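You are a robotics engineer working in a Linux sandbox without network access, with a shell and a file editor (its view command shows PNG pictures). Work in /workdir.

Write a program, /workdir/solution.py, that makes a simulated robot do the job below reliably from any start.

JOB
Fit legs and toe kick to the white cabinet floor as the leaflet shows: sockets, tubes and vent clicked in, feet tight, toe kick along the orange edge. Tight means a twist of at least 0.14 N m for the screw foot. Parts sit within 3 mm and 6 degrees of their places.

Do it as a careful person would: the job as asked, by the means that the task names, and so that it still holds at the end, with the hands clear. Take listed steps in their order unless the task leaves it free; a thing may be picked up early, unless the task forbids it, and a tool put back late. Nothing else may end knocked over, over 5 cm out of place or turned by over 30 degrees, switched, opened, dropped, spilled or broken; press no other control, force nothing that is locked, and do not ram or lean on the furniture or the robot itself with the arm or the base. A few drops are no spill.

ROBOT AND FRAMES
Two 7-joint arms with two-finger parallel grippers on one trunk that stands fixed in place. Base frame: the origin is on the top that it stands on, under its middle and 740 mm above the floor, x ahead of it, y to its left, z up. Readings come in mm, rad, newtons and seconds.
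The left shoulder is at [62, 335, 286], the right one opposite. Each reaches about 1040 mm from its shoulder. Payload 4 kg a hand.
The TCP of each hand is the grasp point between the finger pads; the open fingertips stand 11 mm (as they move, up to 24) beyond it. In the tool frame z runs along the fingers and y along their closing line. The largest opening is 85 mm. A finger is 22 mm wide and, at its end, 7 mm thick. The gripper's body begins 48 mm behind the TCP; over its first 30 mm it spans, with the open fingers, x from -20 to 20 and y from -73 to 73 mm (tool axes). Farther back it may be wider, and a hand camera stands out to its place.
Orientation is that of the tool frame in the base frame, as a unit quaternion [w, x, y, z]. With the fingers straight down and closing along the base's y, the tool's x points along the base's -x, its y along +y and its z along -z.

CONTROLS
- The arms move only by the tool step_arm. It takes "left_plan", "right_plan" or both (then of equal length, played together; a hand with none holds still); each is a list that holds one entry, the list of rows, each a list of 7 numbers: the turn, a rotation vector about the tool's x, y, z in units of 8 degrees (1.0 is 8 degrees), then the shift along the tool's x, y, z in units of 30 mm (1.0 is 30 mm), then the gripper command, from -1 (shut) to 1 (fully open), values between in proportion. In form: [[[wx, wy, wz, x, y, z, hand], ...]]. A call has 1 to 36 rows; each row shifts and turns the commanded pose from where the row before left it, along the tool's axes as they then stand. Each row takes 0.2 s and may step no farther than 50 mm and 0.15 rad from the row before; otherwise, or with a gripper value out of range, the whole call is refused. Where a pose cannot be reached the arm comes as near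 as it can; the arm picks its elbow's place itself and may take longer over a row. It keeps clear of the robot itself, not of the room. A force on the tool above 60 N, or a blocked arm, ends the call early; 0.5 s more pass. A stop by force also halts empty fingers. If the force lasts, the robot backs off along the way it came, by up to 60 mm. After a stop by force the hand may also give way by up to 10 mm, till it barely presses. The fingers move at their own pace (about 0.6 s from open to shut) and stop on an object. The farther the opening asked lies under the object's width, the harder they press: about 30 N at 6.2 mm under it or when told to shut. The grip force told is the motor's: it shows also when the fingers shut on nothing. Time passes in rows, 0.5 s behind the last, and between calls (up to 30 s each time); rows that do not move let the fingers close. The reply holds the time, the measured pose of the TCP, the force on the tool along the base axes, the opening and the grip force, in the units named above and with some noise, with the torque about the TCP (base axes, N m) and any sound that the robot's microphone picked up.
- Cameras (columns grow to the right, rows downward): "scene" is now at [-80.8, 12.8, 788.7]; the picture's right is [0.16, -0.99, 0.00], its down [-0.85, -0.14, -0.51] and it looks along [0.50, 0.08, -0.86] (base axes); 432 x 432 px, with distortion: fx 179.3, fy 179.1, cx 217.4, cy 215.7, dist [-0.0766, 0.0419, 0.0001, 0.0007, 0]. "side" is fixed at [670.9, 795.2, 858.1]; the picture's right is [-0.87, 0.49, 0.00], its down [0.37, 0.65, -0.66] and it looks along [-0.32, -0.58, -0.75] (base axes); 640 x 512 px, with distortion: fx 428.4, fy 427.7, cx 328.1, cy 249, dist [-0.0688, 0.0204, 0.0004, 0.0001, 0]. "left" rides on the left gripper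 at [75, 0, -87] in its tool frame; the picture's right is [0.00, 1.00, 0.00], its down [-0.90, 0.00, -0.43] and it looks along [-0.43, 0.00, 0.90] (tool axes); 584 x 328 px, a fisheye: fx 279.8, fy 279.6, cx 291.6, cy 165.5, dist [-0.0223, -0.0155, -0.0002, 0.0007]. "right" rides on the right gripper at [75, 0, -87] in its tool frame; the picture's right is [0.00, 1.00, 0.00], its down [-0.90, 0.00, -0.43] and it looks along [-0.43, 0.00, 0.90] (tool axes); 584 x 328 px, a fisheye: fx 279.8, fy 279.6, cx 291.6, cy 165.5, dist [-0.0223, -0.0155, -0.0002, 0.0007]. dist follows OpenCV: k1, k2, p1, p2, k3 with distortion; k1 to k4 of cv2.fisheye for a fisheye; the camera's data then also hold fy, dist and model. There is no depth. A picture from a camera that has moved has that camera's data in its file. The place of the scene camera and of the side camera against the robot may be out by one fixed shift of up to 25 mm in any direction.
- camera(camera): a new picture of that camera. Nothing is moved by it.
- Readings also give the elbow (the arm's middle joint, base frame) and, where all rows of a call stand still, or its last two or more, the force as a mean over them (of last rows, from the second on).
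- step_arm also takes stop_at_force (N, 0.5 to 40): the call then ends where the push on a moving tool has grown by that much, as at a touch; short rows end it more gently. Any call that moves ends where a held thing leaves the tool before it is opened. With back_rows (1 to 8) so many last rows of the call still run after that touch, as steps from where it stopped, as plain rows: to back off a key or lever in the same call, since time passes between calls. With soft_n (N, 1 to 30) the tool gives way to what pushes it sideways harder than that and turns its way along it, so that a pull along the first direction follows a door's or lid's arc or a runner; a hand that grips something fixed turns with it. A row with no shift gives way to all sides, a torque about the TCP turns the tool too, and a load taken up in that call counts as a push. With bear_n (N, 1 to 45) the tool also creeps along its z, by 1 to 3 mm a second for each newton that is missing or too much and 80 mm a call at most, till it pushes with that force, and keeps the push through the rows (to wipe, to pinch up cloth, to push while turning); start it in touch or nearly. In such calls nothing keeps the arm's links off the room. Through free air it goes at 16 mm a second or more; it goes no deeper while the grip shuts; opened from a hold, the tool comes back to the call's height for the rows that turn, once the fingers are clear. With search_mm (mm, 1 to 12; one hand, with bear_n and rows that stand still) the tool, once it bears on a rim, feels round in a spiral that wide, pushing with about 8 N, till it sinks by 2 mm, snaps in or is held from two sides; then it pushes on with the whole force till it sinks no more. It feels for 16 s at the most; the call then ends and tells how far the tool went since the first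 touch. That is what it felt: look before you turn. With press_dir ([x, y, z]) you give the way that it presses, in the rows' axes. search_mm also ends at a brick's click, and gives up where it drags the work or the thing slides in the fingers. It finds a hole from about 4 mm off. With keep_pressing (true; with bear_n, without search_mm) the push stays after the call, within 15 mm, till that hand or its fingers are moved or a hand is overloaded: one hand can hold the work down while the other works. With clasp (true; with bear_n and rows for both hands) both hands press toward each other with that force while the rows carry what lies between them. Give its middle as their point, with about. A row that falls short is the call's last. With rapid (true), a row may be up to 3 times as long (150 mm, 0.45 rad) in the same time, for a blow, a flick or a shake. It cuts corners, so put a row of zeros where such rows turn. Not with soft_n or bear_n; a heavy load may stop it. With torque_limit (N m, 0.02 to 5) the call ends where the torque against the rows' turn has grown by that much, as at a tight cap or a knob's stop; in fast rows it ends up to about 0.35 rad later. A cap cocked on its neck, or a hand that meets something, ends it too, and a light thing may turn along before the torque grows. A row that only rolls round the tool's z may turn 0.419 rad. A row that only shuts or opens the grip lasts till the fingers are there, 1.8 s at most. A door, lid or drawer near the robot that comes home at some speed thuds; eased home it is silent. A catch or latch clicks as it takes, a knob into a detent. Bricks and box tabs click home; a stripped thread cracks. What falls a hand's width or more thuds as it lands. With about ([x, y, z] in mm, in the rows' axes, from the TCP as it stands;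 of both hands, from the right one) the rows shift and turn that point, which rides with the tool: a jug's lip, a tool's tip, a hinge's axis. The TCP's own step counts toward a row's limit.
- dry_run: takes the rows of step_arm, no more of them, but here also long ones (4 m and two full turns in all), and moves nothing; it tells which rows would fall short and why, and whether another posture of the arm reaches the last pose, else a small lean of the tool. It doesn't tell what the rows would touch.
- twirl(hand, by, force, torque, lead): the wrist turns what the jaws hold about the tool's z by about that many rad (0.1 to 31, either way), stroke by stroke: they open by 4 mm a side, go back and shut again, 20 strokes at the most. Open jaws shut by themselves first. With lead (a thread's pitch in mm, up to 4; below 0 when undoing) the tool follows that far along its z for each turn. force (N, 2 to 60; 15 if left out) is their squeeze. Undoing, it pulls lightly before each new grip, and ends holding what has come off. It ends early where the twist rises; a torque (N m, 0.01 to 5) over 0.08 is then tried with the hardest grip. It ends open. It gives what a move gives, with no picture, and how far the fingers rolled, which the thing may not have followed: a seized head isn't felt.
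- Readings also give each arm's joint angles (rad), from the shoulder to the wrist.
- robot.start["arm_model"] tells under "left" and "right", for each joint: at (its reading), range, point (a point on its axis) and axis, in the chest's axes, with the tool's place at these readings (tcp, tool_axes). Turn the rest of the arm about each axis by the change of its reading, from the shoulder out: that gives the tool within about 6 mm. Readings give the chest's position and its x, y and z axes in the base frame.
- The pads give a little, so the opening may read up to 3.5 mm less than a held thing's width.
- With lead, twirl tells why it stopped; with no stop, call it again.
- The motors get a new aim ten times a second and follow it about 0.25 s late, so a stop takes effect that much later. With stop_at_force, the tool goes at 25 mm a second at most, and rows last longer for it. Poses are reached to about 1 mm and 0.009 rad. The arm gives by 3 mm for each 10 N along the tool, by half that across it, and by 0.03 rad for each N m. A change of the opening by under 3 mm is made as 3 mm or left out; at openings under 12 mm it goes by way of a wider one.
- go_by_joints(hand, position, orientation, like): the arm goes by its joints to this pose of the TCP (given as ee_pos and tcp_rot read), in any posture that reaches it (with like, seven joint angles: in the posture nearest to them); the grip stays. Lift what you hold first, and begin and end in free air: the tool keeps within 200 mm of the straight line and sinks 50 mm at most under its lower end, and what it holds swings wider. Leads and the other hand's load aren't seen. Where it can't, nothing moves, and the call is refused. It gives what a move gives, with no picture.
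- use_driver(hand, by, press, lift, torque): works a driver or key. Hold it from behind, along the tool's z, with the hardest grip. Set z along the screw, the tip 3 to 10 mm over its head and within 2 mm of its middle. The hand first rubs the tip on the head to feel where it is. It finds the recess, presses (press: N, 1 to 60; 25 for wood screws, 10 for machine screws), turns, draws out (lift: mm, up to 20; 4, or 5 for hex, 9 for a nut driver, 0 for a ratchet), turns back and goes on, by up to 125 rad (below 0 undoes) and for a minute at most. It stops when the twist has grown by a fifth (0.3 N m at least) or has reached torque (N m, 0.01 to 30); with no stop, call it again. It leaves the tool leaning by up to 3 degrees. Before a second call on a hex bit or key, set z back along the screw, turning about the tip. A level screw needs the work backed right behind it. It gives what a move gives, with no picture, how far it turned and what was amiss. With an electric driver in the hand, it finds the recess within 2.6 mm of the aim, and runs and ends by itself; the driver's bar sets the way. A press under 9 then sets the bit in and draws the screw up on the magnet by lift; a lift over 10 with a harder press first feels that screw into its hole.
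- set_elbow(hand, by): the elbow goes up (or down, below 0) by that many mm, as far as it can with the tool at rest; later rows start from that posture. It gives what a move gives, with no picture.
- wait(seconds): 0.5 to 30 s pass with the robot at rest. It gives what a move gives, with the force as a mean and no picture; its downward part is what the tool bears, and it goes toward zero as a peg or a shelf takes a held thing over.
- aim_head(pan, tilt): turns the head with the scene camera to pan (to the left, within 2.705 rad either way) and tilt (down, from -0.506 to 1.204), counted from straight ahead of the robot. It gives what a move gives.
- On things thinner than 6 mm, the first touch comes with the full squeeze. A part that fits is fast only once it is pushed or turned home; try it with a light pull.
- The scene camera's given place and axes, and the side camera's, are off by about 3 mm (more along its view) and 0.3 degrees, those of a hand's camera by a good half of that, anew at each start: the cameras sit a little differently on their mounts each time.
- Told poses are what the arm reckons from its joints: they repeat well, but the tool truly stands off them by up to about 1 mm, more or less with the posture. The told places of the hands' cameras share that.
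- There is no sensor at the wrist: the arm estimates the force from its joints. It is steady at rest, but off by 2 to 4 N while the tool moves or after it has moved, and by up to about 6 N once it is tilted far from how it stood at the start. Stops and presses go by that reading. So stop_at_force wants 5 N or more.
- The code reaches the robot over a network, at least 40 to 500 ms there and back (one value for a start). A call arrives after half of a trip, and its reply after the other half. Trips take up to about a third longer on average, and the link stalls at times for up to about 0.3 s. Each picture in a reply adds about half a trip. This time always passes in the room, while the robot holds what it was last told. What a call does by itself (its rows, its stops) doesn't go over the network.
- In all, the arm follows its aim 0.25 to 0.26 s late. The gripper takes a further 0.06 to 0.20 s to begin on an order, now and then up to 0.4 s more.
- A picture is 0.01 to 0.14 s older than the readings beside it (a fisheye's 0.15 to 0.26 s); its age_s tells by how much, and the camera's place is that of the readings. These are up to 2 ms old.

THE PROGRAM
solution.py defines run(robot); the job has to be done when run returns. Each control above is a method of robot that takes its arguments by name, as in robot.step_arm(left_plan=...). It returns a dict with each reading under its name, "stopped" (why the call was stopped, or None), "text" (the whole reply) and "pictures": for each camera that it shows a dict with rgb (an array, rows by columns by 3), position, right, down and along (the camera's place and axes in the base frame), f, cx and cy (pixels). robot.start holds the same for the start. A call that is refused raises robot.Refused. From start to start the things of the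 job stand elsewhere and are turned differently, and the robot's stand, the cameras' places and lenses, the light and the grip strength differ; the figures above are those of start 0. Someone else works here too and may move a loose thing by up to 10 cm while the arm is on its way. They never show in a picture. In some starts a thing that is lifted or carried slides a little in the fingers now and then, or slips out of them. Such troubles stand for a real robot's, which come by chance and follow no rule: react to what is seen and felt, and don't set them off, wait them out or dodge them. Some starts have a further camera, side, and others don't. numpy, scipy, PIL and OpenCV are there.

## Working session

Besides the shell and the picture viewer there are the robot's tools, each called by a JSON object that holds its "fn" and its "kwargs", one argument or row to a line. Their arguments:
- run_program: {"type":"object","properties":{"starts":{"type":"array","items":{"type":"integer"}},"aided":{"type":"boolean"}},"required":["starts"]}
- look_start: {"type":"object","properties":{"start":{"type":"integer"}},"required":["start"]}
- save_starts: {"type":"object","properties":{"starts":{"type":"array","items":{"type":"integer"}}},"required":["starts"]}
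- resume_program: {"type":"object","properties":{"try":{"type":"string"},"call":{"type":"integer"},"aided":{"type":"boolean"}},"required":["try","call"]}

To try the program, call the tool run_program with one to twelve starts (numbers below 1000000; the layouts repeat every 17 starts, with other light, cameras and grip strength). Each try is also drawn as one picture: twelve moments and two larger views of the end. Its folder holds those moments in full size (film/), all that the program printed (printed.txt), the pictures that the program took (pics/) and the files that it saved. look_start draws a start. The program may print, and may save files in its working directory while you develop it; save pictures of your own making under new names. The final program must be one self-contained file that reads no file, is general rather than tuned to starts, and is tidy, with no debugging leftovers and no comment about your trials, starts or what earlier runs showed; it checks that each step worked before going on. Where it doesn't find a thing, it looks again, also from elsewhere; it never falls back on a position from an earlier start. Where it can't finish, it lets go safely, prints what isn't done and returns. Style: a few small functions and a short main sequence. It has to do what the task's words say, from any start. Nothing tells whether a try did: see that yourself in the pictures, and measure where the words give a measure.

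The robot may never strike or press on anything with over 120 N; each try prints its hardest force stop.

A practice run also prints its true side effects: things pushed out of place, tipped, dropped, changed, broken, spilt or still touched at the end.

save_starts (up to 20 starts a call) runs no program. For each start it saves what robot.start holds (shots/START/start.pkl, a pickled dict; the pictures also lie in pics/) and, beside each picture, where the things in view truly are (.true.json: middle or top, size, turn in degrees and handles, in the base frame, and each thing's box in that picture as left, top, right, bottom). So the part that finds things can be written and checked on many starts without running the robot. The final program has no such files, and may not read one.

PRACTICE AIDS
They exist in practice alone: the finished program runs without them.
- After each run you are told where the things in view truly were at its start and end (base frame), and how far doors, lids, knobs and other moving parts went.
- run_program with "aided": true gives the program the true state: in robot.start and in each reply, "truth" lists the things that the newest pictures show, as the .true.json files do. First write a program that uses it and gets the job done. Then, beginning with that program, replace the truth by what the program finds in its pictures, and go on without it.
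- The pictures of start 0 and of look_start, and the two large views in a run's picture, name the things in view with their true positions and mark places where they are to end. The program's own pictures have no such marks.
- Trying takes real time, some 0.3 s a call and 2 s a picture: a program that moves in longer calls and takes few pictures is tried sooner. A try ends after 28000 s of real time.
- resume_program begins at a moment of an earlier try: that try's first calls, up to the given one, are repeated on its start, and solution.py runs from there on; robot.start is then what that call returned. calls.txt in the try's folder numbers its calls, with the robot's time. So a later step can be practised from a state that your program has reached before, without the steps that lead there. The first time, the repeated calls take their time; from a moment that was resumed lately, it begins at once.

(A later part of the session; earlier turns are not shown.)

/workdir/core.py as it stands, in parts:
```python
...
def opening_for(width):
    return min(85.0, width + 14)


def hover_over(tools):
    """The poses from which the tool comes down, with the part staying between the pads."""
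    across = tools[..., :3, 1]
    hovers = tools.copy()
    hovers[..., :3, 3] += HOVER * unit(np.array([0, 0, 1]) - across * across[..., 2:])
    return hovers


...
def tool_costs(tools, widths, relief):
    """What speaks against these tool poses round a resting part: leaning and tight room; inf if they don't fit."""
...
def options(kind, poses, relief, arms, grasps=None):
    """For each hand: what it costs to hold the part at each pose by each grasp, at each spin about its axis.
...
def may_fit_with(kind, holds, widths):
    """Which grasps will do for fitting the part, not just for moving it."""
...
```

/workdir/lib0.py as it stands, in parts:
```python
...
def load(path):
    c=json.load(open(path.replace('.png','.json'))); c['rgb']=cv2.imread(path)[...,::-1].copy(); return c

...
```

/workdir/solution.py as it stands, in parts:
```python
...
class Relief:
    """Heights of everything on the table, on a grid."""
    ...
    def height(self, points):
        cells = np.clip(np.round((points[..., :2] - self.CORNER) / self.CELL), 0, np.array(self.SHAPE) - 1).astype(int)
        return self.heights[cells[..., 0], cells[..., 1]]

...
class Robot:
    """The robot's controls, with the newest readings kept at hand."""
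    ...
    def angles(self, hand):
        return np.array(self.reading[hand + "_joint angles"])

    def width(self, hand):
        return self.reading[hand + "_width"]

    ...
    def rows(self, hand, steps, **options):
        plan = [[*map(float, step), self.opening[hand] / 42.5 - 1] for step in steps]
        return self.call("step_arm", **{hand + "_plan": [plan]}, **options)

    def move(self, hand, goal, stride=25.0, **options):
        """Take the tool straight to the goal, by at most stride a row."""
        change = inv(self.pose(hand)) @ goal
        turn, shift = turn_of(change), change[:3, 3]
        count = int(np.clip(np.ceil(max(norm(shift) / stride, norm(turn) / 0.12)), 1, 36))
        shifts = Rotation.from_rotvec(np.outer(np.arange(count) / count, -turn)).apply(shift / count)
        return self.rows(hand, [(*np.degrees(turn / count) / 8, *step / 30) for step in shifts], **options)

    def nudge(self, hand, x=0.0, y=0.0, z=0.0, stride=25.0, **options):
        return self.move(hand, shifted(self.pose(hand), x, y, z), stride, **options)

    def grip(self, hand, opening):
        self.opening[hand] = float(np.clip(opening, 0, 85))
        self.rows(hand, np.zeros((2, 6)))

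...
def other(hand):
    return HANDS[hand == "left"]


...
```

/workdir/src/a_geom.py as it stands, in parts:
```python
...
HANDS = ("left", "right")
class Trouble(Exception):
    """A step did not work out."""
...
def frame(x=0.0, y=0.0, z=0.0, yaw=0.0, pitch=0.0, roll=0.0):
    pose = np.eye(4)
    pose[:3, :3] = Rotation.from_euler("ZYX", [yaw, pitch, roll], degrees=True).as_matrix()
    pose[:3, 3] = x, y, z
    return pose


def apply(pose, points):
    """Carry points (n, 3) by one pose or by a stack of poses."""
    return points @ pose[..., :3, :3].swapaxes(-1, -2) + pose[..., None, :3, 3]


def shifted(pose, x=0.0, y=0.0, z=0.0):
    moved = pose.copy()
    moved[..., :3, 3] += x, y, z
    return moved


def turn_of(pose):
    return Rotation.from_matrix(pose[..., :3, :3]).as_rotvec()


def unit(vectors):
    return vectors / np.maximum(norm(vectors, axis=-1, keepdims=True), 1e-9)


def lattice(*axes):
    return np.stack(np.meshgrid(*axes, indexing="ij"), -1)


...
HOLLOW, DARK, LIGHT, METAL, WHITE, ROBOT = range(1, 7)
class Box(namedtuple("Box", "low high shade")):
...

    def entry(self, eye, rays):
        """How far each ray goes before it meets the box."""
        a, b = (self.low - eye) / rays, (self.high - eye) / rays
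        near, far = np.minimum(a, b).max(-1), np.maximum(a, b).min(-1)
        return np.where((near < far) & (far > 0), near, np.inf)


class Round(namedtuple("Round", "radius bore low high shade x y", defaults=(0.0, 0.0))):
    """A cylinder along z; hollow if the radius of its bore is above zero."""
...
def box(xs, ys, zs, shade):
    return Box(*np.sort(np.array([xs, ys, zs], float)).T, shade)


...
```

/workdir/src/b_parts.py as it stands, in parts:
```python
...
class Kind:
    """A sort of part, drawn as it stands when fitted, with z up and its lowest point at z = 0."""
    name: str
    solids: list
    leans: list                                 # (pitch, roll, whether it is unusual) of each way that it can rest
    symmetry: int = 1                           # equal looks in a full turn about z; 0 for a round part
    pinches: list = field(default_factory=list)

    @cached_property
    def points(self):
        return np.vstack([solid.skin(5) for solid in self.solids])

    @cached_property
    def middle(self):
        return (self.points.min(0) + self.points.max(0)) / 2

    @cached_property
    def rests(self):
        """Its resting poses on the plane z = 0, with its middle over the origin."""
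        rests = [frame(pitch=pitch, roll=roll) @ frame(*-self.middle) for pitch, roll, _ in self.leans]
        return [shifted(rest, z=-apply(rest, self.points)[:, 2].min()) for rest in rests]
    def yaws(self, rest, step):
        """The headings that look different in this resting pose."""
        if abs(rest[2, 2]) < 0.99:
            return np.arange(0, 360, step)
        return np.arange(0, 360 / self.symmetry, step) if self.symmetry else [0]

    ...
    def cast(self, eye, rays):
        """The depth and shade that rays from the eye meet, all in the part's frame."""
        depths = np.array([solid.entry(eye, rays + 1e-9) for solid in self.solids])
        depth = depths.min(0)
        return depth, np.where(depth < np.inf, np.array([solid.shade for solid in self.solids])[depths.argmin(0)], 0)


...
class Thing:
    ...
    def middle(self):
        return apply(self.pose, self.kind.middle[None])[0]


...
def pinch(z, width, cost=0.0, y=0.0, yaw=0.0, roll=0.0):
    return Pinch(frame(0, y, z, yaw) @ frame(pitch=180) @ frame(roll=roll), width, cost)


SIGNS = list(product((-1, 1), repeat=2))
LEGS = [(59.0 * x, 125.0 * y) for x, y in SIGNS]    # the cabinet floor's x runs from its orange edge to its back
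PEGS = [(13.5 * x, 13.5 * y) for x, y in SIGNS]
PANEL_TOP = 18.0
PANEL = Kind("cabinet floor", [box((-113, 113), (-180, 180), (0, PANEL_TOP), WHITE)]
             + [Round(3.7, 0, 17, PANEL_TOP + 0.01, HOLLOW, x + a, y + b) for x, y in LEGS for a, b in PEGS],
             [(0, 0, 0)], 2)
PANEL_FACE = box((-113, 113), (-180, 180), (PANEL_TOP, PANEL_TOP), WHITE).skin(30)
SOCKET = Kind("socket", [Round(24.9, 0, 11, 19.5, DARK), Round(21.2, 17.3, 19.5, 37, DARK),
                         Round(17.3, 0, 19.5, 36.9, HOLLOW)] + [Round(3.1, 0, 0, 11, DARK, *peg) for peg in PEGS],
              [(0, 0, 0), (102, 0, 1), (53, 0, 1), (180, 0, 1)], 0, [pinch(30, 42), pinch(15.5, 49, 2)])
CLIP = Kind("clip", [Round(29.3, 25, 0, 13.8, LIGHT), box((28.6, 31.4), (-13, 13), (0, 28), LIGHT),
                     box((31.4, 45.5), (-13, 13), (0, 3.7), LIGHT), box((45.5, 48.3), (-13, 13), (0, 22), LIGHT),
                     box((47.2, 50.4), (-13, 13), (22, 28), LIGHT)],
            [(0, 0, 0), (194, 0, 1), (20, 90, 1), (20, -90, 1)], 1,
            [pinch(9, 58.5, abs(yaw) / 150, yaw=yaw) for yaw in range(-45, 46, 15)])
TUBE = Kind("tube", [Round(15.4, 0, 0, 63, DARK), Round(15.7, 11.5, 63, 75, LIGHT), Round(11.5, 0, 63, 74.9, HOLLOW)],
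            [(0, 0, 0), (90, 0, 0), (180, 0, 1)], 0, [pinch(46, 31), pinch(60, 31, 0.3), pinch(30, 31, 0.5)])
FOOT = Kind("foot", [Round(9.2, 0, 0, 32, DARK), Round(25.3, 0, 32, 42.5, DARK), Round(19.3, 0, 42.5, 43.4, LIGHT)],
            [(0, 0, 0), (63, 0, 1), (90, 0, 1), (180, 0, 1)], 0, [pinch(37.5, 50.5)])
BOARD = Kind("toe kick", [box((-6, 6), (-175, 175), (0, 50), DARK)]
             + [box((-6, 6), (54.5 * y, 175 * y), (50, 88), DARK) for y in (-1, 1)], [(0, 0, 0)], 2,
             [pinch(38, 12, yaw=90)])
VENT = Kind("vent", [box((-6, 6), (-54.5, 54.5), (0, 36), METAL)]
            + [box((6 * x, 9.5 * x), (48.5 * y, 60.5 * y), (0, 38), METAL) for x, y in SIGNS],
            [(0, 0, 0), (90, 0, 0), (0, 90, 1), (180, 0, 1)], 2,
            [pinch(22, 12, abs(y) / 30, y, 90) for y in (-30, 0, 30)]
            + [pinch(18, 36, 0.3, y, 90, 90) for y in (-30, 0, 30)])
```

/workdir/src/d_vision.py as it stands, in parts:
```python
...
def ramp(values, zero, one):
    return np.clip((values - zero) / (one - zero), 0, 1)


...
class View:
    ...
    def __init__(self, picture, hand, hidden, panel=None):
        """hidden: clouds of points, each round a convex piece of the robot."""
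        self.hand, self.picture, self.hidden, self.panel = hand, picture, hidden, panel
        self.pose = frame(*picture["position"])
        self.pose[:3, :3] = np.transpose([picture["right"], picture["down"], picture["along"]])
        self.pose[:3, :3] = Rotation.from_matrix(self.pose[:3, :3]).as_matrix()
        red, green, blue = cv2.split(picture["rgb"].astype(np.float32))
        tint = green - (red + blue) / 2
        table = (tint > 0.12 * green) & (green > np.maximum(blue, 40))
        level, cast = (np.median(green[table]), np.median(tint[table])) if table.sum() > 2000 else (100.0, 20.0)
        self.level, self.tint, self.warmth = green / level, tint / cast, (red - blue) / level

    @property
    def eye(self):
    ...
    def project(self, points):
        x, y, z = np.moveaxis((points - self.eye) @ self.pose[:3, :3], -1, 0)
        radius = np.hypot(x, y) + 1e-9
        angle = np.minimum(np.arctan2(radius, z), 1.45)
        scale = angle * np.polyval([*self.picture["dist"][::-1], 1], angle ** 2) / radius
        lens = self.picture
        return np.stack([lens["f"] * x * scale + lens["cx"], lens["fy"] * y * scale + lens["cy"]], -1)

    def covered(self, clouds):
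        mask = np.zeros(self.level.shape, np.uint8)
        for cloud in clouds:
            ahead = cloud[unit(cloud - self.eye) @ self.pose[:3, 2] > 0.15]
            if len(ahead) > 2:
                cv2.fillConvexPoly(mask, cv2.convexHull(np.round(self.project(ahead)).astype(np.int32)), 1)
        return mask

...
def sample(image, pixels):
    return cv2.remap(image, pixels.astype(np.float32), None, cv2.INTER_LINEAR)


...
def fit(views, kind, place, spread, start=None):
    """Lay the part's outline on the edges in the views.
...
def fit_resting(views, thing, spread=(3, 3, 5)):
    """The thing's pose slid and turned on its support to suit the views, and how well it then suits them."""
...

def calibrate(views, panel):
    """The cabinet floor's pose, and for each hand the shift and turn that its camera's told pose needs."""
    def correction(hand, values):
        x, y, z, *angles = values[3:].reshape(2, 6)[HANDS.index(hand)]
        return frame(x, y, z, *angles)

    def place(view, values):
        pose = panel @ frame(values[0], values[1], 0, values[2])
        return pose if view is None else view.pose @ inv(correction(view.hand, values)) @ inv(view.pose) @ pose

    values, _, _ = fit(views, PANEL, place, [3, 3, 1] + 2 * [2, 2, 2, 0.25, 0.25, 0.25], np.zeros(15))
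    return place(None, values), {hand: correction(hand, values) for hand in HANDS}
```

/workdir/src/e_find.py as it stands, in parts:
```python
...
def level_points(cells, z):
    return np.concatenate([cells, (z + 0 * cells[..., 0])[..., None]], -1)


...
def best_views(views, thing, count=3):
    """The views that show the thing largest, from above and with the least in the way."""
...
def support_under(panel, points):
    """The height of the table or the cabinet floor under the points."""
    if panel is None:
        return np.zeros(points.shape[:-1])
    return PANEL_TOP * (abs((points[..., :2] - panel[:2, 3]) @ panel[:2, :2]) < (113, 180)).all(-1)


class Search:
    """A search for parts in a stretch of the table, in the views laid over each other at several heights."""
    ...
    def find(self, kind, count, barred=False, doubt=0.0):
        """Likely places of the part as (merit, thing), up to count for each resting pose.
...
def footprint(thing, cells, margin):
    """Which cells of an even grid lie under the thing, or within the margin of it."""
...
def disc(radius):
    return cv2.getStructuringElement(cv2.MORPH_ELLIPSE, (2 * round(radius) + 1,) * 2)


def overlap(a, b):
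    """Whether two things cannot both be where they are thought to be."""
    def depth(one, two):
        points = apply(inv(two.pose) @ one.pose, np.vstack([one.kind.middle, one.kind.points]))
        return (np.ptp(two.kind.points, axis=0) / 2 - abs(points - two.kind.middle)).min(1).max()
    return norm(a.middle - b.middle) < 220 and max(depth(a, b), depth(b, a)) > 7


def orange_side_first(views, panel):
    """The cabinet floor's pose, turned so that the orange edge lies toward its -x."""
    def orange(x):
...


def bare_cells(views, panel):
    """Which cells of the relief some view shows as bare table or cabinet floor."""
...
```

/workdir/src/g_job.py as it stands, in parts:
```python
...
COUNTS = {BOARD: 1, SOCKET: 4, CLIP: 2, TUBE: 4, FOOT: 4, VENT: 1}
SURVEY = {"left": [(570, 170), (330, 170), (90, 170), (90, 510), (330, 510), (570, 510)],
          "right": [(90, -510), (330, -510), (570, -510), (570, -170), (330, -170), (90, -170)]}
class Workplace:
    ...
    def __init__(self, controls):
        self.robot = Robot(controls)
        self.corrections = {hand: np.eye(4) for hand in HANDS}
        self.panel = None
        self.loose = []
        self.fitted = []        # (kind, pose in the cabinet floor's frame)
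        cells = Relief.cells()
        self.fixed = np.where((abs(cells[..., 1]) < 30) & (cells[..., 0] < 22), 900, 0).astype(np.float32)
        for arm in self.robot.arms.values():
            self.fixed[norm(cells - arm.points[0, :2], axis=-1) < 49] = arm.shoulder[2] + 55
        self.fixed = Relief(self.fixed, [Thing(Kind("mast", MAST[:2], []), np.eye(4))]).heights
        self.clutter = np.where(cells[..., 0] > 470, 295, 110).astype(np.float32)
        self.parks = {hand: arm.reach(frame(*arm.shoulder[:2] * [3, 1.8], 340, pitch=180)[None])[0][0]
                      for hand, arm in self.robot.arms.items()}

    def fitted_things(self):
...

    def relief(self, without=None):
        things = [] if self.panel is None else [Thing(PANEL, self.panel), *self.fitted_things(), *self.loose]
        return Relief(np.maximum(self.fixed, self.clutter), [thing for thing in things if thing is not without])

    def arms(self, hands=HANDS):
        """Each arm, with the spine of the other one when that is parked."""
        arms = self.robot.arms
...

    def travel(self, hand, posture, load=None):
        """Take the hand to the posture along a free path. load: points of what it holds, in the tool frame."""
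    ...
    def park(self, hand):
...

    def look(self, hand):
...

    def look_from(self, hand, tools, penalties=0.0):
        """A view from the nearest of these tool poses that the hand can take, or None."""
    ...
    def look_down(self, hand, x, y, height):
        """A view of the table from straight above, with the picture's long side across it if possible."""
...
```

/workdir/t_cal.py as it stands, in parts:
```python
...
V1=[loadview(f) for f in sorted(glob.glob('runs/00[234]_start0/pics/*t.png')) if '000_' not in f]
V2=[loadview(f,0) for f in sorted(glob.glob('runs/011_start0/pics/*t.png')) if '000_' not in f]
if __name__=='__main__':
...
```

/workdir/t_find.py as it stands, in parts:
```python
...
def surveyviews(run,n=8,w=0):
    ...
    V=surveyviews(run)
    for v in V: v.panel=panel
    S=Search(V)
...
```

```bash
cd /workdir/src && python3 - <<'E'
s=open('b_parts.py').read()
s=s.replace("[pinch(46, 31), pinch(60, 31, 0.3), pinch(30, 31, 0.5)])","\n            [pinch(46, 31), pinch(58, 31, 0.3), pinch(68, 31, 0.8), pinch(30, 31, 0.5), pinch(9, 31, 1.2)])").replace("0, \n","0,\n")
open('b_parts.py','w').write(s)
s=open('d_vision.py').read()
s=s.replace('''def calibrate(''','''def fit_held(view, kind, tool, hold, spread):
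    """The tool's pose in the held part's frame, as the view shows it, and how well that suits the view."""
    turns = kind in (SOCKET, CLIP)

    def place(view, values):
        return tool @ frame(*values[:3], pitch=values[3]) @ inv(hold) @ frame(yaw=values[4] * turns)

    values, share, _ = fit([view], kind, place, spread)
    return inv(place(None, values)) @ tool, share


def peg_turn(view, pose):
    """By how many degrees a socket at this pose must be turned to have its pegs where the view shows them."""
    eye = apply(inv(pose), view.eye[None])[0]
    points = lattice(np.arange(-32, 32, 0.5), np.arange(-32, 32, 0.5), [0.0]).reshape(-1, 3)
    points = points[(abs(norm(points, axis=1) - 22) < 9)]
    plate = Round(25.6, 0, 10.7, 37, DARK).entry(eye, unit(points - eye))
    pixels = view.project(apply(pose, points))[None]
    shown = np.isinf(plate) & (sample(view.free, pixels)[0] > 0.99)
    if shown.sum() < 100:
        return 0.0
    level = sample(view.level, pixels)[0][shown]
    darkness = ramp(level, 0.9 * np.median(level), 0.25)
    merits = []
    for turn in range(0, 90, 2):
        back = frame(yaw=-turn)
        spot = apply(back, eye[None])[0]
        pegs = SOCKET.cast(spot, unit(apply(back, points[shown]) - spot))[1] > 0
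        merits.append((darkness[pegs] - 0.3).sum())
    return 2.0 * np.argmax(merits)


def calibrate(''')
open('d_vision.py','w').write(s)
E
cat >> g_job.py <<'E'
    def survey(self):
        """Look over the whole table and take stock of the cabinet floor, the loose parts and all else."""
        views = []
        for hand in HANDS:
            self.park(other(hand))
            views += filter(None, [self.look_down(hand, x, y, 470) for x, y in SURVEY[hand]])
        if self.panel is None:
            found = Search(views, None).find(PANEL, 3)
            if not found or found[0][0] < 0.9:
                raise Trouble("the cabinet floor was not found")
            self.panel = orange_side_first(views, found[0][1].pose)
            self.take_stock(views)
            self.calibrate_cameras(views)
        else:
            self.take_stock(views)

    def take_stock(self, views):
        for view in views:
            view.lay_panel(self.panel)
        bare, cells = bare_cells(views, self.panel), Relief.cells()
        table, leaflet = table_and_leaflet(bare | footprint(Thing(PANEL, self.panel), cells, 12))
        search = Search(views, self.panel)
        barred = sample((leaflet | ~table).astype(np.float32), (search.cells - Relief.CORNER)[..., ::-1] / Relief.CELL) > 0
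        wanted = {kind: count - [k for k, _ in self.fitted].count(kind) for kind, count in COUNTS.items()}
        found = [entry for kind, count in wanted.items() if count
                 for entry in search.find(kind, count + 2, barred, 0.25 if self.loose else None)]
        self.loose = []
        for merit, thing in sorted(found, key=lambda entry: -entry[0]):
            if merit > 0.7 and wanted[thing.kind] and self.has_room(thing):
                wanted[thing.kind] -= 1
                self.loose.append(thing)
        for thing in [Thing(PANEL, self.panel), *self.loose]:
            bare |= footprint(thing, cells, 10)
        self.clutter = 29 * cv2.morphologyEx((~bare).astype(np.float32), cv2.MORPH_OPEN, disc(3))
        slope = np.minimum(10 + 1.85 * Relief.CELL * np.cumsum(leaflet, axis=0), 300) * leaflet
        self.leaflet = slope.astype(np.float32)

    def has_room(self, thing, instead_of=None):
        return not any(overlap(thing, it) for it in self.loose + self.fitted_things() if it is not instead_of)

    def calibrate_cameras(self, far_views):
        """Correct the told poses of both cameras by close views of the cabinet floor from opposite sides."""
        views = []
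        for hand in reversed(HANDS):
            self.park(other(hand))
            for heading in (0, 180):
                turns, rises = lattice((0, -20, 20), (0, 40, 80)).reshape(-1, 2).T
                tools = np.array([self.panel @ frame(0, 0, 130 + rise, heading + turn, 180)
                                  for turn, rise in zip(turns, rises)])
                views += filter(None, [self.look_from(hand, tools, abs(turns) / 20 + rises / 20)])
        views += best_views(far_views, Thing(PANEL, self.panel), 4)
        self.panel, self.corrections = calibrate(views, self.panel)

    def assembly(self):
        """The cabinet floor with what is fitted to it, as one thing."""
        solids = PANEL.solids + [solid.moved(pose) for kind, pose in self.fitted for solid in kind.solids]
        return Thing(Kind("cabinet floor", solids, []), self.panel)

    def follow_panel(self, view):
        """Correct the cabinet floor's pose by this view; returns how far it has moved."""
        before = self.panel
        for spread in ((1.5, 1.5, 0.5), (12, 12, 4)):
            pose, share = fit_resting([view], self.assembly(), spread)
            if share > 0.45:
                self.panel = pose
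                return norm(apply(pose, PANEL_FACE) - apply(before, PANEL_FACE), axis=1).max()
        raise Trouble("the cabinet floor is not where it was")

    def find_near(self, views, kind, place, radius, instead_of=None):
        """The part of this kind that the views show near the place and that is not known yet, or None."""
        search = Search(views, self.panel, place[:2] - radius, place[:2] + radius)
        barred = Relief(self.leaflet, []).height(search.cells) > 0
        for merit, thing in search.find(kind, 4, barred, 0.15):
            if merit > 0.9 and self.has_room(thing, instead_of):
                return thing
        return None

    def check_around(self, view, target):
        """Correct the target's pose by this close view, and follow any part near it that has been moved."""
        self.clutter[bare_cells([view], self.panel)] = 0
        for thing in list(self.loose):
            if thing is target:
                pose, share = fit_resting([view], thing)
                if share > 0.5:
                    thing.pose = pose
                    continue
            else:
                classes = sample(view.classes, view.project(apply(thing.pose, thing.kind.points))[None])[0].mean(0)
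                if norm(thing.middle - view.eye) > 330 or classes[3] < 0.6 or classes[0] < 0.6 * classes[3]:
                    continue
            again = self.find_near([view], thing.kind, thing.middle, 150, thing)
            if again is None:
                self.loose.remove(thing)
            else:
                thing.pose = again.pose


# ---------------------------------------------------------------- the job

Grasp = namedtuple("Grasp", "cost thing hand hold width posture may_fit")
SEATS = {SOCKET: 7.0, CLIP: 18.0, TUBE: 26.5, FOOT: 70.0, BOARD: 21.7, VENT: 71.7}     # the height of each when fitted


class Fitter(Workplace):
    """Carries the parts to their places, setting them down in between where one grasp will not do."""

    def __init__(self, controls):
        super().__init__(controls)
        self.grasp = None       # by which a part is held
        self.hand = HANDS[0]    # the one at work

    def free_places(self, kind):
        if kind is CLIP:
            places = [frame(x, y, SEATS[kind], 180) for x, y in LEGS if x < 0]
        elif kind in (BOARD, VENT):
            places = [frame(-97.5, 0, SEATS[kind])]
        else:
            places = [frame(x, y, SEATS[kind]) for x, y in LEGS]
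        return [place for place in places
                if not any(k is kind and norm((pose - place)[:2, 3]) < 10 for k, pose in self.fitted)]

    def stopovers(self, kind, relief):
        """Resting poses on free ground within reach of both arms, and what speaks against each."""
        cells = Relief.cells()
        reach = np.array([norm(cells - arm.shoulder[:2], axis=-1) for arm in self.robot.arms.values()])
        ground = (relief.heights == support_under(self.panel, cells)) & (relief.heights == 0)
        room = Relief.CELL * cv2.distanceTransform(ground.astype(np.uint8), cv2.DIST_L2, 5)
        room[(reach.min(0) < 260) | (reach.max(0) > 680)] = 0
        size, spots = norm(kind.points - kind.middle, axis=1).max(), []
        if relief.height(level_points(self.panel[:2, 3] + (size + 10) * np.array(SIGNS + [(0, 0)]), 0)).max() <= PANEL_TOP:
            spots.append((*self.panel[:2, 3], PANEL_TOP))
        while len(spots) < 2 and room.max() > size + 25:
            spot = cells[np.unravel_index(room.argmax(), room.shape)]
            spots.append((*spot, 0))
            room[norm(cells - spot, axis=-1) < 150] = 0
        ways = [(frame(*spot, yaw) @ rest, 0.8 * unusual) for spot in spots
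                for rest, (_, _, unusual) in zip(kind.rests, kind.leans) for yaw in kind.yaws(rest, 45)]
        return [pose for pose, _ in ways], np.array([cost for _, cost in ways])

    def outlook(self, kind, relief, with_stopovers):
        """Poses to take the part to, the cost that is left from each, and that left from each grasp of each hand."""
        places = [self.panel @ place for place in self.free_places(kind)]
        stops, drawbacks = self.stopovers(kind, relief) if with_stopovers else ([], np.zeros(0))
        holds, widths, grasp_costs = kind.grasps
        costs = {hand: found.costs.min(2) for hand, found in options(kind, places + stops, relief, self.arms()).items()}
        for table in costs.values():
            table[:len(places), ~may_fit_with(kind, holds, widths)] = np.inf
        left = np.r_[np.zeros(len(places)), np.full(len(stops), np.inf)]
        for _ in range(4):
            onward = {hand: grasp_costs + (table + left[:, None]).min(0) for hand, table in costs.items()}
            again = np.min([(costs[hand] + onward[hand]).min(1) for hand in HANDS], axis=0)
            left[len(places):] = 1.8 + drawbacks + again[len(places):]
        return places + stops, left, onward

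    def best_grasp(self, thing, with_stopovers):
        relief, kind = self.relief(thing), thing.kind
        onward, grasps = self.outlook(kind, relief, with_stopovers)[2], []
        holds, widths, _ = kind.grasps
        for hand, found in options(kind, [thing.pose], relief, self.arms()).items():
            moves = abs(found.postures[0] - self.robot.angles(hand)).max(-1)
            costs = found.costs[0] + onward[hand][:, None] + 0.08 * moves + 0.4 * (hand != self.hand)
            i, spin = np.unravel_index(costs.argmin(), costs.shape)
            grasps.append(Grasp(costs[i, spin], thing, hand, inv(thing.pose) @ found.tools[0, i, spin], widths[i],
                                found.postures[0, i, spin], may_fit_with(kind, holds, widths)[i]))
        return min(grasps, key=lambda grasp: grasp.cost)

    def choose(self, kind):
        """The best grasp on any loose part of this kind."""
        things = [thing for thing in self.loose if thing.kind is kind]
        for with_stopovers in (False, True):
            best = min((self.best_grasp(thing, with_stopovers) for thing in things), key=lambda grasp: grasp.cost)
            if best.cost < (np.inf if with_stopovers else 3.0):
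                return best
        raise Trouble(f"no way to grasp a {kind.name}")

    def pick(self, kind):
        """Go to a loose part, look again and take it, unless the look calls for another plan."""
        robot = self.robot
        if not any(thing.kind is kind for thing in self.loose):
            self.survey()
            return
        grasp = self.choose(kind)
        thing, hand = grasp.thing, grasp.hand
        self.park(other(hand))
        self.hand = hand
        robot.grip(hand, opening_for(grasp.width))
        self.travel(hand, grasp.posture)
        planned = thing.pose
        self.check_around(self.look(hand), thing)
        if thing not in self.loose or abs(thing.pose - planned)[:3].max() > 8 or norm(turn_of(inv(planned) @ thing.pose)) > 0.15:
            return
        tool = thing.pose @ grasp.hold
        if np.isinf(tool_costs(tool[None], np.array([grasp.width]), self.relief(thing))[0]):
            return
        robot.move(hand, (hover_over(tool) + tool) / 2)
        if robot.move(hand, tool, 6, stop_at_force=12):
            raise Trouble(f"the fingers met something on their way to the {kind.name}")
        robot.grip(hand, 0)
        if abs(robot.width(hand) - grasp.width) > 5:
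            raise Trouble(f"the {kind.name} is not between the fingers")
        self.loose.remove(thing)
        self.grasp = grasp._replace(hold=inv(thing.pose) @ robot.pose(hand), width=robot.width(hand))
        if robot.nudge(hand, z=12, stride=6) or robot.move(hand, hover_over(tool), 15):
            raise Trouble(f"the {kind.name} did not come up")
        self.look_in_hand(self.look(hand), first=True)

    def look_in_hand(self, view, first=False):
        """Correct the hold by the view, for the part may have slid."""
        kind, hold, tool = self.grasp.thing.kind, self.grasp.hold, self.robot.pose(self.hand)
        hold, share = fit_held(view, kind, tool, hold, (1.5, 1, 2.5, 2, 0.01 if first and kind is SOCKET else 2))
        if first and kind is SOCKET:
            hold = frame(yaw=-peg_turn(view, tool @ inv(hold))) @ hold
            hold, share = fit_held(view, kind, tool, hold, (0.5, 0.5, 0.5, 1, 2))
        self.grasp = self.grasp._replace(hold=hold)

    def destination(self):
        """Where to take the held part: its pose there, the arm's posture over it, and whether that is its place."""
        grasp, relief = self.grasp, self.relief()
        kind, count = grasp.thing.kind, len(self.free_places(grasp.thing.kind))
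        for with_stopovers in (False, True)[not grasp.may_fit:]:
            poses, left, _ = self.outlook(kind, relief, with_stopovers)
            held = (grasp.hold[None], np.array([round(grasp.width)]), None)
            found = options(kind, poses, relief, self.arms([self.hand]), held)[self.hand]
            moves = abs(found.postures[:, 0] - self.robot.angles(self.hand)).max(-1)
            costs = found.costs[:, 0] + left[:, None] + 0.08 * moves
            costs[:count] += 0 if grasp.may_fit else np.inf
            if kind is SOCKET:
                costs[:count, np.arange(24) % 6 > 0] = np.inf
            i, spin = np.unravel_index(costs.argmin(), costs.shape)
            if np.isfinite(costs[i, spin]):
                return found.tools[i, 0, spin] @ inv(grasp.hold), found.postures[i, 0, spin], i < count
        raise Trouble(f"no place to take the {kind.name} to")

    def put(self):
        """Take the held part to its place and fit it, or set it down for a better grasp."""
        robot, hand, kind = self.robot, self.hand, self.grasp.thing.kind
        pose, posture, final = self.destination()
        self.travel(hand, posture, apply(inv(self.grasp.hold), kind.points[::3]))
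        view = self.look(hand)
        self.look_in_hand(view)
        if not final:
            robot.move(hand, shifted(pose @ self.grasp.hold, z=15))
            robot.move(hand, shifted(pose @ self.grasp.hold, z=-0.3), 3, stop_at_force=8)
            self.let_go()
            self.loose.append(Thing(kind, pose))
            return
        place = inv(self.panel) @ pose
        view.hide(apply(robot.pose(hand) @ inv(self.grasp.hold), kind.points))
        if self.follow_panel(view) > 10:
            return
        self.seat(kind, self.panel @ place)
        self.fitted.append((kind, min(self.free_places(kind), key=lambda free: norm((free - place)[:2, 3]))))

    def let_go(self):
        robot, hand = self.robot, self.hand
        robot.grip(hand, opening_for(self.grasp.width))
        self.grasp = None
        robot.move(hand, hover_over(robot.pose(hand)), 15)

E
python3 - <<'E'
s=open('g_job.py').read()
s=s.replace("        self.clutter = np.where(cells[..., 0] > 470, 295, 110).astype(np.float32)\n","        self.clutter = np.full(Relief.SHAPE, 110, np.float32)      # heights to reckon with until the table is seen\n        self.leaflet = np.where(cells[..., 0] > 470, 295, 0).astype(np.float32)\n")
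s=s.replace("Relief(np.maximum(self.fixed, self.clutter), [thing for thing in things if thing is not without])","Relief(np.max([self.fixed, self.clutter, self.leaflet], axis=0), [it for it in things if it is not without])")
open('g_job.py','w').write(s)
s=open('e_find.py').read()
s+='''
def table_and_leaflet(bare):
    """The cells of the table, and those under the leaflet: the one wide thing on it that is not the cabinet floor."""
    def filled(mask):
        count, labels, stats, _ = cv2.connectedComponentsWithStats(mask)
        if count < 2:
            return mask > 0
        largest = cv2.findNonZero((labels == 1 + stats[1:, cv2.CC_STAT_AREA].argmax()).astype(np.uint8))
        return cv2.fillConvexPoly(np.zeros_like(mask), cv2.convexHull(largest), 1) > 0

    table = filled(cv2.morphologyEx(bare.astype(np.uint8), cv2.MORPH_OPEN, disc(3)))
    hidden = (table & ~bare).astype(np.uint8)
    return table, filled(cv2.morphologyEx(hidden, cv2.MORPH_OPEN, np.ones((45, 130), np.uint8)))

'''
open('e_find.py','w').write(s)
s=open('d_vision.py').read()
s=s.replace('''    @cached_property
    def on_panel(self):
        """1 where the cabinet floor's top lies in the picture."""
        return self.covered([] if self.panel is None else [apply(self.panel, PANEL_FACE)]).astype(np.float32)
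''','''    def hide(self, cloud):
        self.free *= cv2.dilate(self.covered([cloud]), np.ones((7, 7))) == 0

    def lay_panel(self, panel):
        """Note where the cabinet floor's top lies in the picture."""
        self.on_panel = self.covered([] if panel is None else [apply(panel, PANEL_FACE)]).astype(np.float32)
        vars(self).pop("classes", None)
''')
s=s.replace("self.hand, self.picture, self.hidden, self.panel = hand, picture, hidden, panel","self.hand, self.picture, self.hidden = hand, picture, hidden")
s=s.replace("(red - blue) / level\n","(red - blue) / level\n        self.lay_panel(panel)\n")
open('d_vision.py','w').write(s)
s=open('a_geom.py').read()
s=s.replace('''    def entry(self, eye, rays):
        """How far each ray goes before it meets the box."""''','''    def moved(self, pose):
        """The box at a pose that keeps its faces square to the axes."""
        return Box(*np.sort(apply(pose, np.array([self.low, self.high])), axis=0), self.shade)

    def entry(self, eye, rays):
        """How far each ray goes before it meets the box."""''')
s=s.replace('''    def entry(self, eye, rays):
        """How far each ray goes before it meets the cylinder."""''','''    def moved(self, pose):
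        """The cylinder at a pose that keeps it upright."""
        x, y, z = apply(pose, np.array([[self.x, self.y, 0]]))[0]
        return self._replace(low=self.low + z, high=self.high + z, x=x, y=y)

    def entry(self, eye, rays):
        """How far each ray goes before it meets the cylinder."""''')
open('a_geom.py','w').write(s)
E
cat > x_log.py <<'E'

# ---- DEV LOGGING
import pickle,time,sys,zlib,base64,traceback
_F=open('log.txt','w'); _N=[0]; _J=[None]; _TR={}
def L(*a): print(*a,file=_F,flush=True)
def V(a,n=1): return '('+','.join('%.*f'%(n,x) for x in a)+')'
def PD(T): return V(T[:3,3])+V(np.degrees(turn_of(T)))
_KN={'cabinet floor':PANEL,'leg socket':SOCKET,'toe kick clip':CLIP,'leg tube':TUBE,'screw foot':FOOT,'toe kick board':BOARD,'air vent':VENT}
_call=Robot.call
def _c(s,control,**a):
    _N[0]+=1; t=time.time()
    try: r=getattr(s.controls,control)(**a)
    except s.controls.Refused as e: L(_N[0],control,'REFUSED',e); raise
    s.reading={**s.reading,**r}; s.clicks+=any(w in str(r.get('heard')) for w in('snap','click'))
    h=a.get('hand') or a.get('camera') or ('left' if 'left_plan' in a else 'right' if 'right_plan' in a else _J[0].hand); R=s.reading
    ex={k:v for k,v in r.items() if not k.startswith(('left_','right_','chest','head')) and k not in('text','pictures','time_s','truth') and v is not None}
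    o={k:v for k,v in a.items() if k not in('left_plan','right_plan','hand','camera','position','orientation','like','seconds')}
    if control=='camera':
        _TR['t']=r.get('truth') or []; _TR['n']=_N[0]; L(_N[0],'cam',h)
        _TR.setdefault('cams',{})[_N[0]]={k:v for k,v in R.items() if k not in('pictures','text','arm_model')}
    elif control!='wait' or ex: L(_N[0],'%.0f'%R['time_s'],control[:4],h[0],V(R[h+'_ee_pos']),'F'+V(R[h+'_ft_force'],0),'w%.1f'%R[h+'_width'],o or '',str(ex)[:330] if ex else '')
    return r['stopped']
Robot.call=_c
def truth_near(kind,p):
    c=[(norm(np.array(t['centre'])-p),t) for t in _TR.get('t',[]) if _KN.get(t['name']) is kind]
    if not c: return ''
    d,t=min(c,key=lambda x:x[0]); return ' T%s y%s t%s'%(V(p-t['centre']),t['yaw'],t['tilt']) if d<40 else ''
def desc(t): return '%s%s yaw%.1f up%.2f'%(t.kind.name,V(t.middle),np.degrees(np.arctan2(t.pose[1,0],t.pose[0,0])),t.pose[2,2])+truth_near(t.kind,t.middle)
def wrap(o,n,f):
    g=getattr(o,n) if not isinstance(o,dict) else o[n]
    def w(*a,**k):
        t=time.time(); r=g(*a,**k); m=f(r,*a,**k)
        if m: L('  .',n,m,'[%.0fs]'%(time.time()-t) if time.time()-t>3 else '')
        return r
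    setattr(o,n,w) if not isinstance(o,dict) else o.__setitem__(n,w)
G=globals()
wrap(G,'fit_held',lambda r,v,k,tool,hold,sp:'%.2f d%s %s'%(r[1],PD(inv(r[0])@hold),desc(Thing(k,tool@inv(r[0])))))
wrap(G,'peg_turn',lambda r,*a:str(r))
wrap(G,'fit_resting',lambda r,vs,t,*a:sys._getframe(2).f_code.co_name!='find' and '%.2f d%s %s'%(r[1],V((r[0]-t.pose)[:3,3]),desc(Thing(PANEL if t.kind.name==PANEL.name else t.kind,r[0]))))
wrap(G,'calibrate',lambda r,vs,p:'%d %s L%s R%s'%(len(vs),PD(r[0]),PD(r[1]['left']),PD(r[1]['right'])))
wrap(Search,'find',lambda r,s,k,*a:k.name+' '+' '.join('%.2f(%d,%d,%d)'%(m,*t.middle[:2],round(10*t.pose[2,2])) for m,t in r[:7]))
wrap(Workplace,'take_stock',lambda r,s,v:'; '.join('%s%s'%(t.kind.name[:4],V(t.middle,0)) for t in s.loose))
wrap(Fitter,'choose',lambda r,s,k:'%.1f %s %s fit=%s w%.0f toolz%s hold%s'%(r.cost,r.hand,desc(r.thing),r.may_fit,r.width,V((r.thing.pose@r.hold)[:3,2],2),V(r.hold[:3,3],0)))
wrap(Fitter,'destination',lambda r,s:'%s final=%s q%s'%(desc(Thing(s.grasp.thing.kind,r[0])),r[2],V(r[1])))
_ti=Trouble.__init__
def _t(s,*a): _ti(s,*a); L('  !! TROUBLE',*a)
Trouble.__init__=_t
_KS=[PANEL,SOCKET,CLIP,TUBE,FOOT,BOARD,VENT]
def snapshot(j):
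    th=lambda t:(_KS.index(t.kind),t.pose)
    S={k:v for k,v in vars(j).items() if k not in('robot','loose','fitted','grasp','fixed')}
    S.update(loose=[th(t) for t in j.loose],fitted=[(_KS.index(k),p) for k,p in j.fitted],grasp=j.grasp and tuple(j.grasp._replace(thing=th(j.grasp.thing))),opening=dict(j.robot.opening),start={k:v for k,v in _TR['start'].items() if k!='pictures'},n=_N[0])
    open('state_%d.pk'%_N[0],'wb').write(zlib.compress(pickle.dumps(S))); L('  . state',_N[0])
def restore(robot,blob):
    S=pickle.loads(zlib.decompress(base64.b64decode(blob))); now=robot.start
    class C:
        start=S.pop('start')
    j=Fitter(C); j.robot.controls=robot; j.robot.reading={**C.start,**now}; j.robot.opening=S.pop('opening'); _N[0]=S.pop('n'); _TR['start']=C.start
    th=lambda t:Thing(_KS[t[0]],t[1])
    vars(j).update(S); j.loose=[th(t) for t in j.loose]; j.fitted=[(_KS[k],p) for k,p in j.fitted]
    if j.grasp: j.grasp=Grasp(*j.grasp); j.grasp=j.grasp._replace(thing=th(j.grasp.thing))
    _J[0]=j; return j
_fi=Fitter.__init__
def _f(s,c): _fi(s,c); _J[0]=s; _TR['start']=c.start
Fitter.__init__=_f
for _n in ('pick','put'):
    def _mk(g):
        def w(s,*a,**k): snapshot(s); return g(s,*a,**k)
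        return w
    setattr(Fitter,_n,_mk(getattr(Fitter,_n)))
def finish(): pickle.dump(_TR.get('cams'),open('cams.pk','wb'))
E
cat > x_exp.py <<'E'

def _seat(self,kind,pose):
    robot,hand=self.robot,self.hand; goal=pose@self.grasp.hold; L('  . goal',V(goal[:3,3]))
    robot.move(hand,shifted(goal,z=15)); robot.move(hand,shifted(goal,z=14))
    robot.move(hand,shifted(goal,z=-4),2,stop_at_force=10)
    gap=robot.pose(hand)[2,3]-goal[2,3]; L('  . gap %.1f'%gap)
    if gap>5:
        down=robot.pose(hand)[:3,:3].T@[0,0,-1.]
        robot.rows(hand,np.zeros((3,6)),bear_n=12,search_mm=3,press_dir=down.tolist())
    robot.nudge(hand,z=-12,stride=2,stop_at_force=28)
    L('  . gap %.1f'%(robot.pose(hand)[2,3]-goal[2,3]),'clicks',robot.clicks)
    robot.nudge(hand,z=5)
    self.let_go(); self.look(hand)
Fitter.seat=_seat
def run(robot):
    j=Fitter(robot)
    try:
        for h in HANDS: j.robot.nudge(h,z=max(0,350-j.robot.pose(h)[2,3]),stride=40)
        j.survey()
        for i in range(12):
            if not j.free_places(SOCKET): break
            j.put() if j.grasp else j.pick(SOCKET)
        snapshot(j)
    except Exception: L(traceback.format_exc())
    finish()
E
cd /workdir && cat > mk.sh <<'E'
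#!/bin/bash
# mk.sh [state file]: dev build
cd /workdir; cat src/[a-h]_*.py src/x_log.py > solution.py
if [ -n "$1" ]; then echo "BLOB='$(base64 -w0 $1)'" >> solution.py; else echo "BLOB=None" >> solution.py; fi
cat src/x_exp.py >> solution.py; python3 -m py_compile solution.py
E
chmod +x mk.sh; ./mk.sh; sed -i 's/for v in V: v.panel=panel/for v in V: v.lay_panel(panel)/' t_find.py; python3 - <<'E'
from t_find import *
class C: start=pickle.load(open('shots/0/start.pkl','rb'))
W=Fitter(C); V=surveyviews('runs/011_start0'); t=time.time()
f=Search(V,None).find(PANEL,3); W.panel=orange_side_first(V,f[0][1].pose); print(f[0][0],W.panel[:2],time.time()-t)
W.take_stock(V); print([(t.kind.name,t.middle.round().tolist()) for t in W.loose],time.time()-t)
g=W.choose(SOCKET); print(g.cost,g.hand,time.time()-t)
g=W.best_grasp([t for t in W.loose if t.kind is VENT][0],True); print(g.cost,g.hand,time.time()-t)
E
```

```text
1.2785172 [[  0.99  -0.13   0.   353.65]
 [  0.13   0.99   0.   149.17]] 2.739957809448242
[('foot', [138.0, -154.0, 22.0]), ('socket', [139.0, 176.0, 19.0]), ('socket', [256.0, 413.0, 19.0]), ('tube', [136.0, 81.0, 16.0]), ('socket', [134.0, 432.0, 19.0]), ('foot', [365.0, -382.0, 22.0]), ('foot', [211.0, -372.0, 22.0]), ('tube', [266.0, -236.0, 16.0]), ('tube', [247.0, -114.0, 16.0]), ('foot', [370.0, -282.0, 22.0]), ('socket', [164.0, 337.0, 19.0]), ('clip', [422.0, 457.0, 14.0]), ('clip', [398.0, 646.0, 14.0]), ('vent', [566.0, 502.0, 10.0]), ('toe kick', [517.0, -168.0, 49.0]), ('tube', [323.0, -139.0, 16.0])] 13.056923866271973
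0.5104544936250726 right 15.029393672943115
inf left 15.428314208984375
```

{"fn": "run_program", "kwargs": {
  "starts": [0],
  "aided": true
}}

```text
start 0: the program ran to its end; ended at 372 s after 156 calls; force stops 0; side effects: none; picture: runs/012_start0/film.png
truly, at the start (base frame, mm): cabinet floor middle [350.0, 147.0, 9.0], turned -82.0 degrees; toe kick clip middle [420.0, 456.0, 14.0], turned 112.0 degrees; toe kick clip middle [396.0, 645.0, 14.0], turned -13.0 degrees; toe kick board middle [515.0, -170.0, 50.0], turned -90.0 degrees; leg socket middle [137.0, 174.0, 19.0], turned -8.0 degrees; leg tube middle [265.0, -236.0, 15.0], turned -38.0 degrees; screw foot middle [138.0, -153.0, 22.0], turned 24.0 degrees; leg socket middle [136.0, 435.0, 19.0], turned 111.0 degrees; leg tube middle [136.0, 81.0, 15.0], turned -136.0 degrees; screw foot middle [211.0, -371.0, 22.0], turned -49.0 degrees; leg socket middle [162.0, 335.0, 19.0], turned 75.0 degrees; leg tube middle [244.0, -116.0, 15.0], turned 134.0 degrees; screw foot middle [369.0, -283.0, 22.0], turned -63.0 degrees; leg socket middle [257.0, 416.0, 19.0], turned 129.0 degrees; leg tube middle [311.0, -140.0, 15.0], turned 79.0 degrees; screw foot middle [364.0, -384.0, 22.0], turned -57.0 degrees
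truly, at the end (base frame, mm): cabinet floor middle [349.0, 144.0, 9.0], turned -84.0 degrees; toe kick clip middle [420.0, 456.0, 14.0], turned 112.0 degrees; toe kick clip middle [396.0, 645.0, 14.0], turned -13.0 degrees; toe kick board middle [515.0, -170.0, 50.0], turned -90.0 degrees; leg socket middle [272.0, 266.0, 37.0], turned -3.0 degrees; leg tube middle [265.0, -236.0, 15.0], turned -38.0 degrees; screw foot middle [138.0, -153.0, 22.0], turned 24.0 degrees; leg socket middle [305.0, 14.0, 27.0], turned 96.0 degrees; leg tube middle [136.0, 81.0, 15.0], turned -136.0 degrees; screw foot middle [211.0, -371.0, 22.0], turned -49.0 degrees; leg socket middle [395.0, 275.0, 26.0], turned 6.0 degrees; leg tube middle [244.0, -116.0, 15.0], turned 134.0 degrees; screw foot middle [369.0, -283.0, 22.0], turned -63.0 degrees; leg socket middle [422.0, 26.0, 26.0], turned 96.0 degrees; leg tube middle [311.0, -140.0, 15.0], turned 79.0 degrees; screw foot middle [364.0, -384.0, 22.0], turned -57.0 degrees
```

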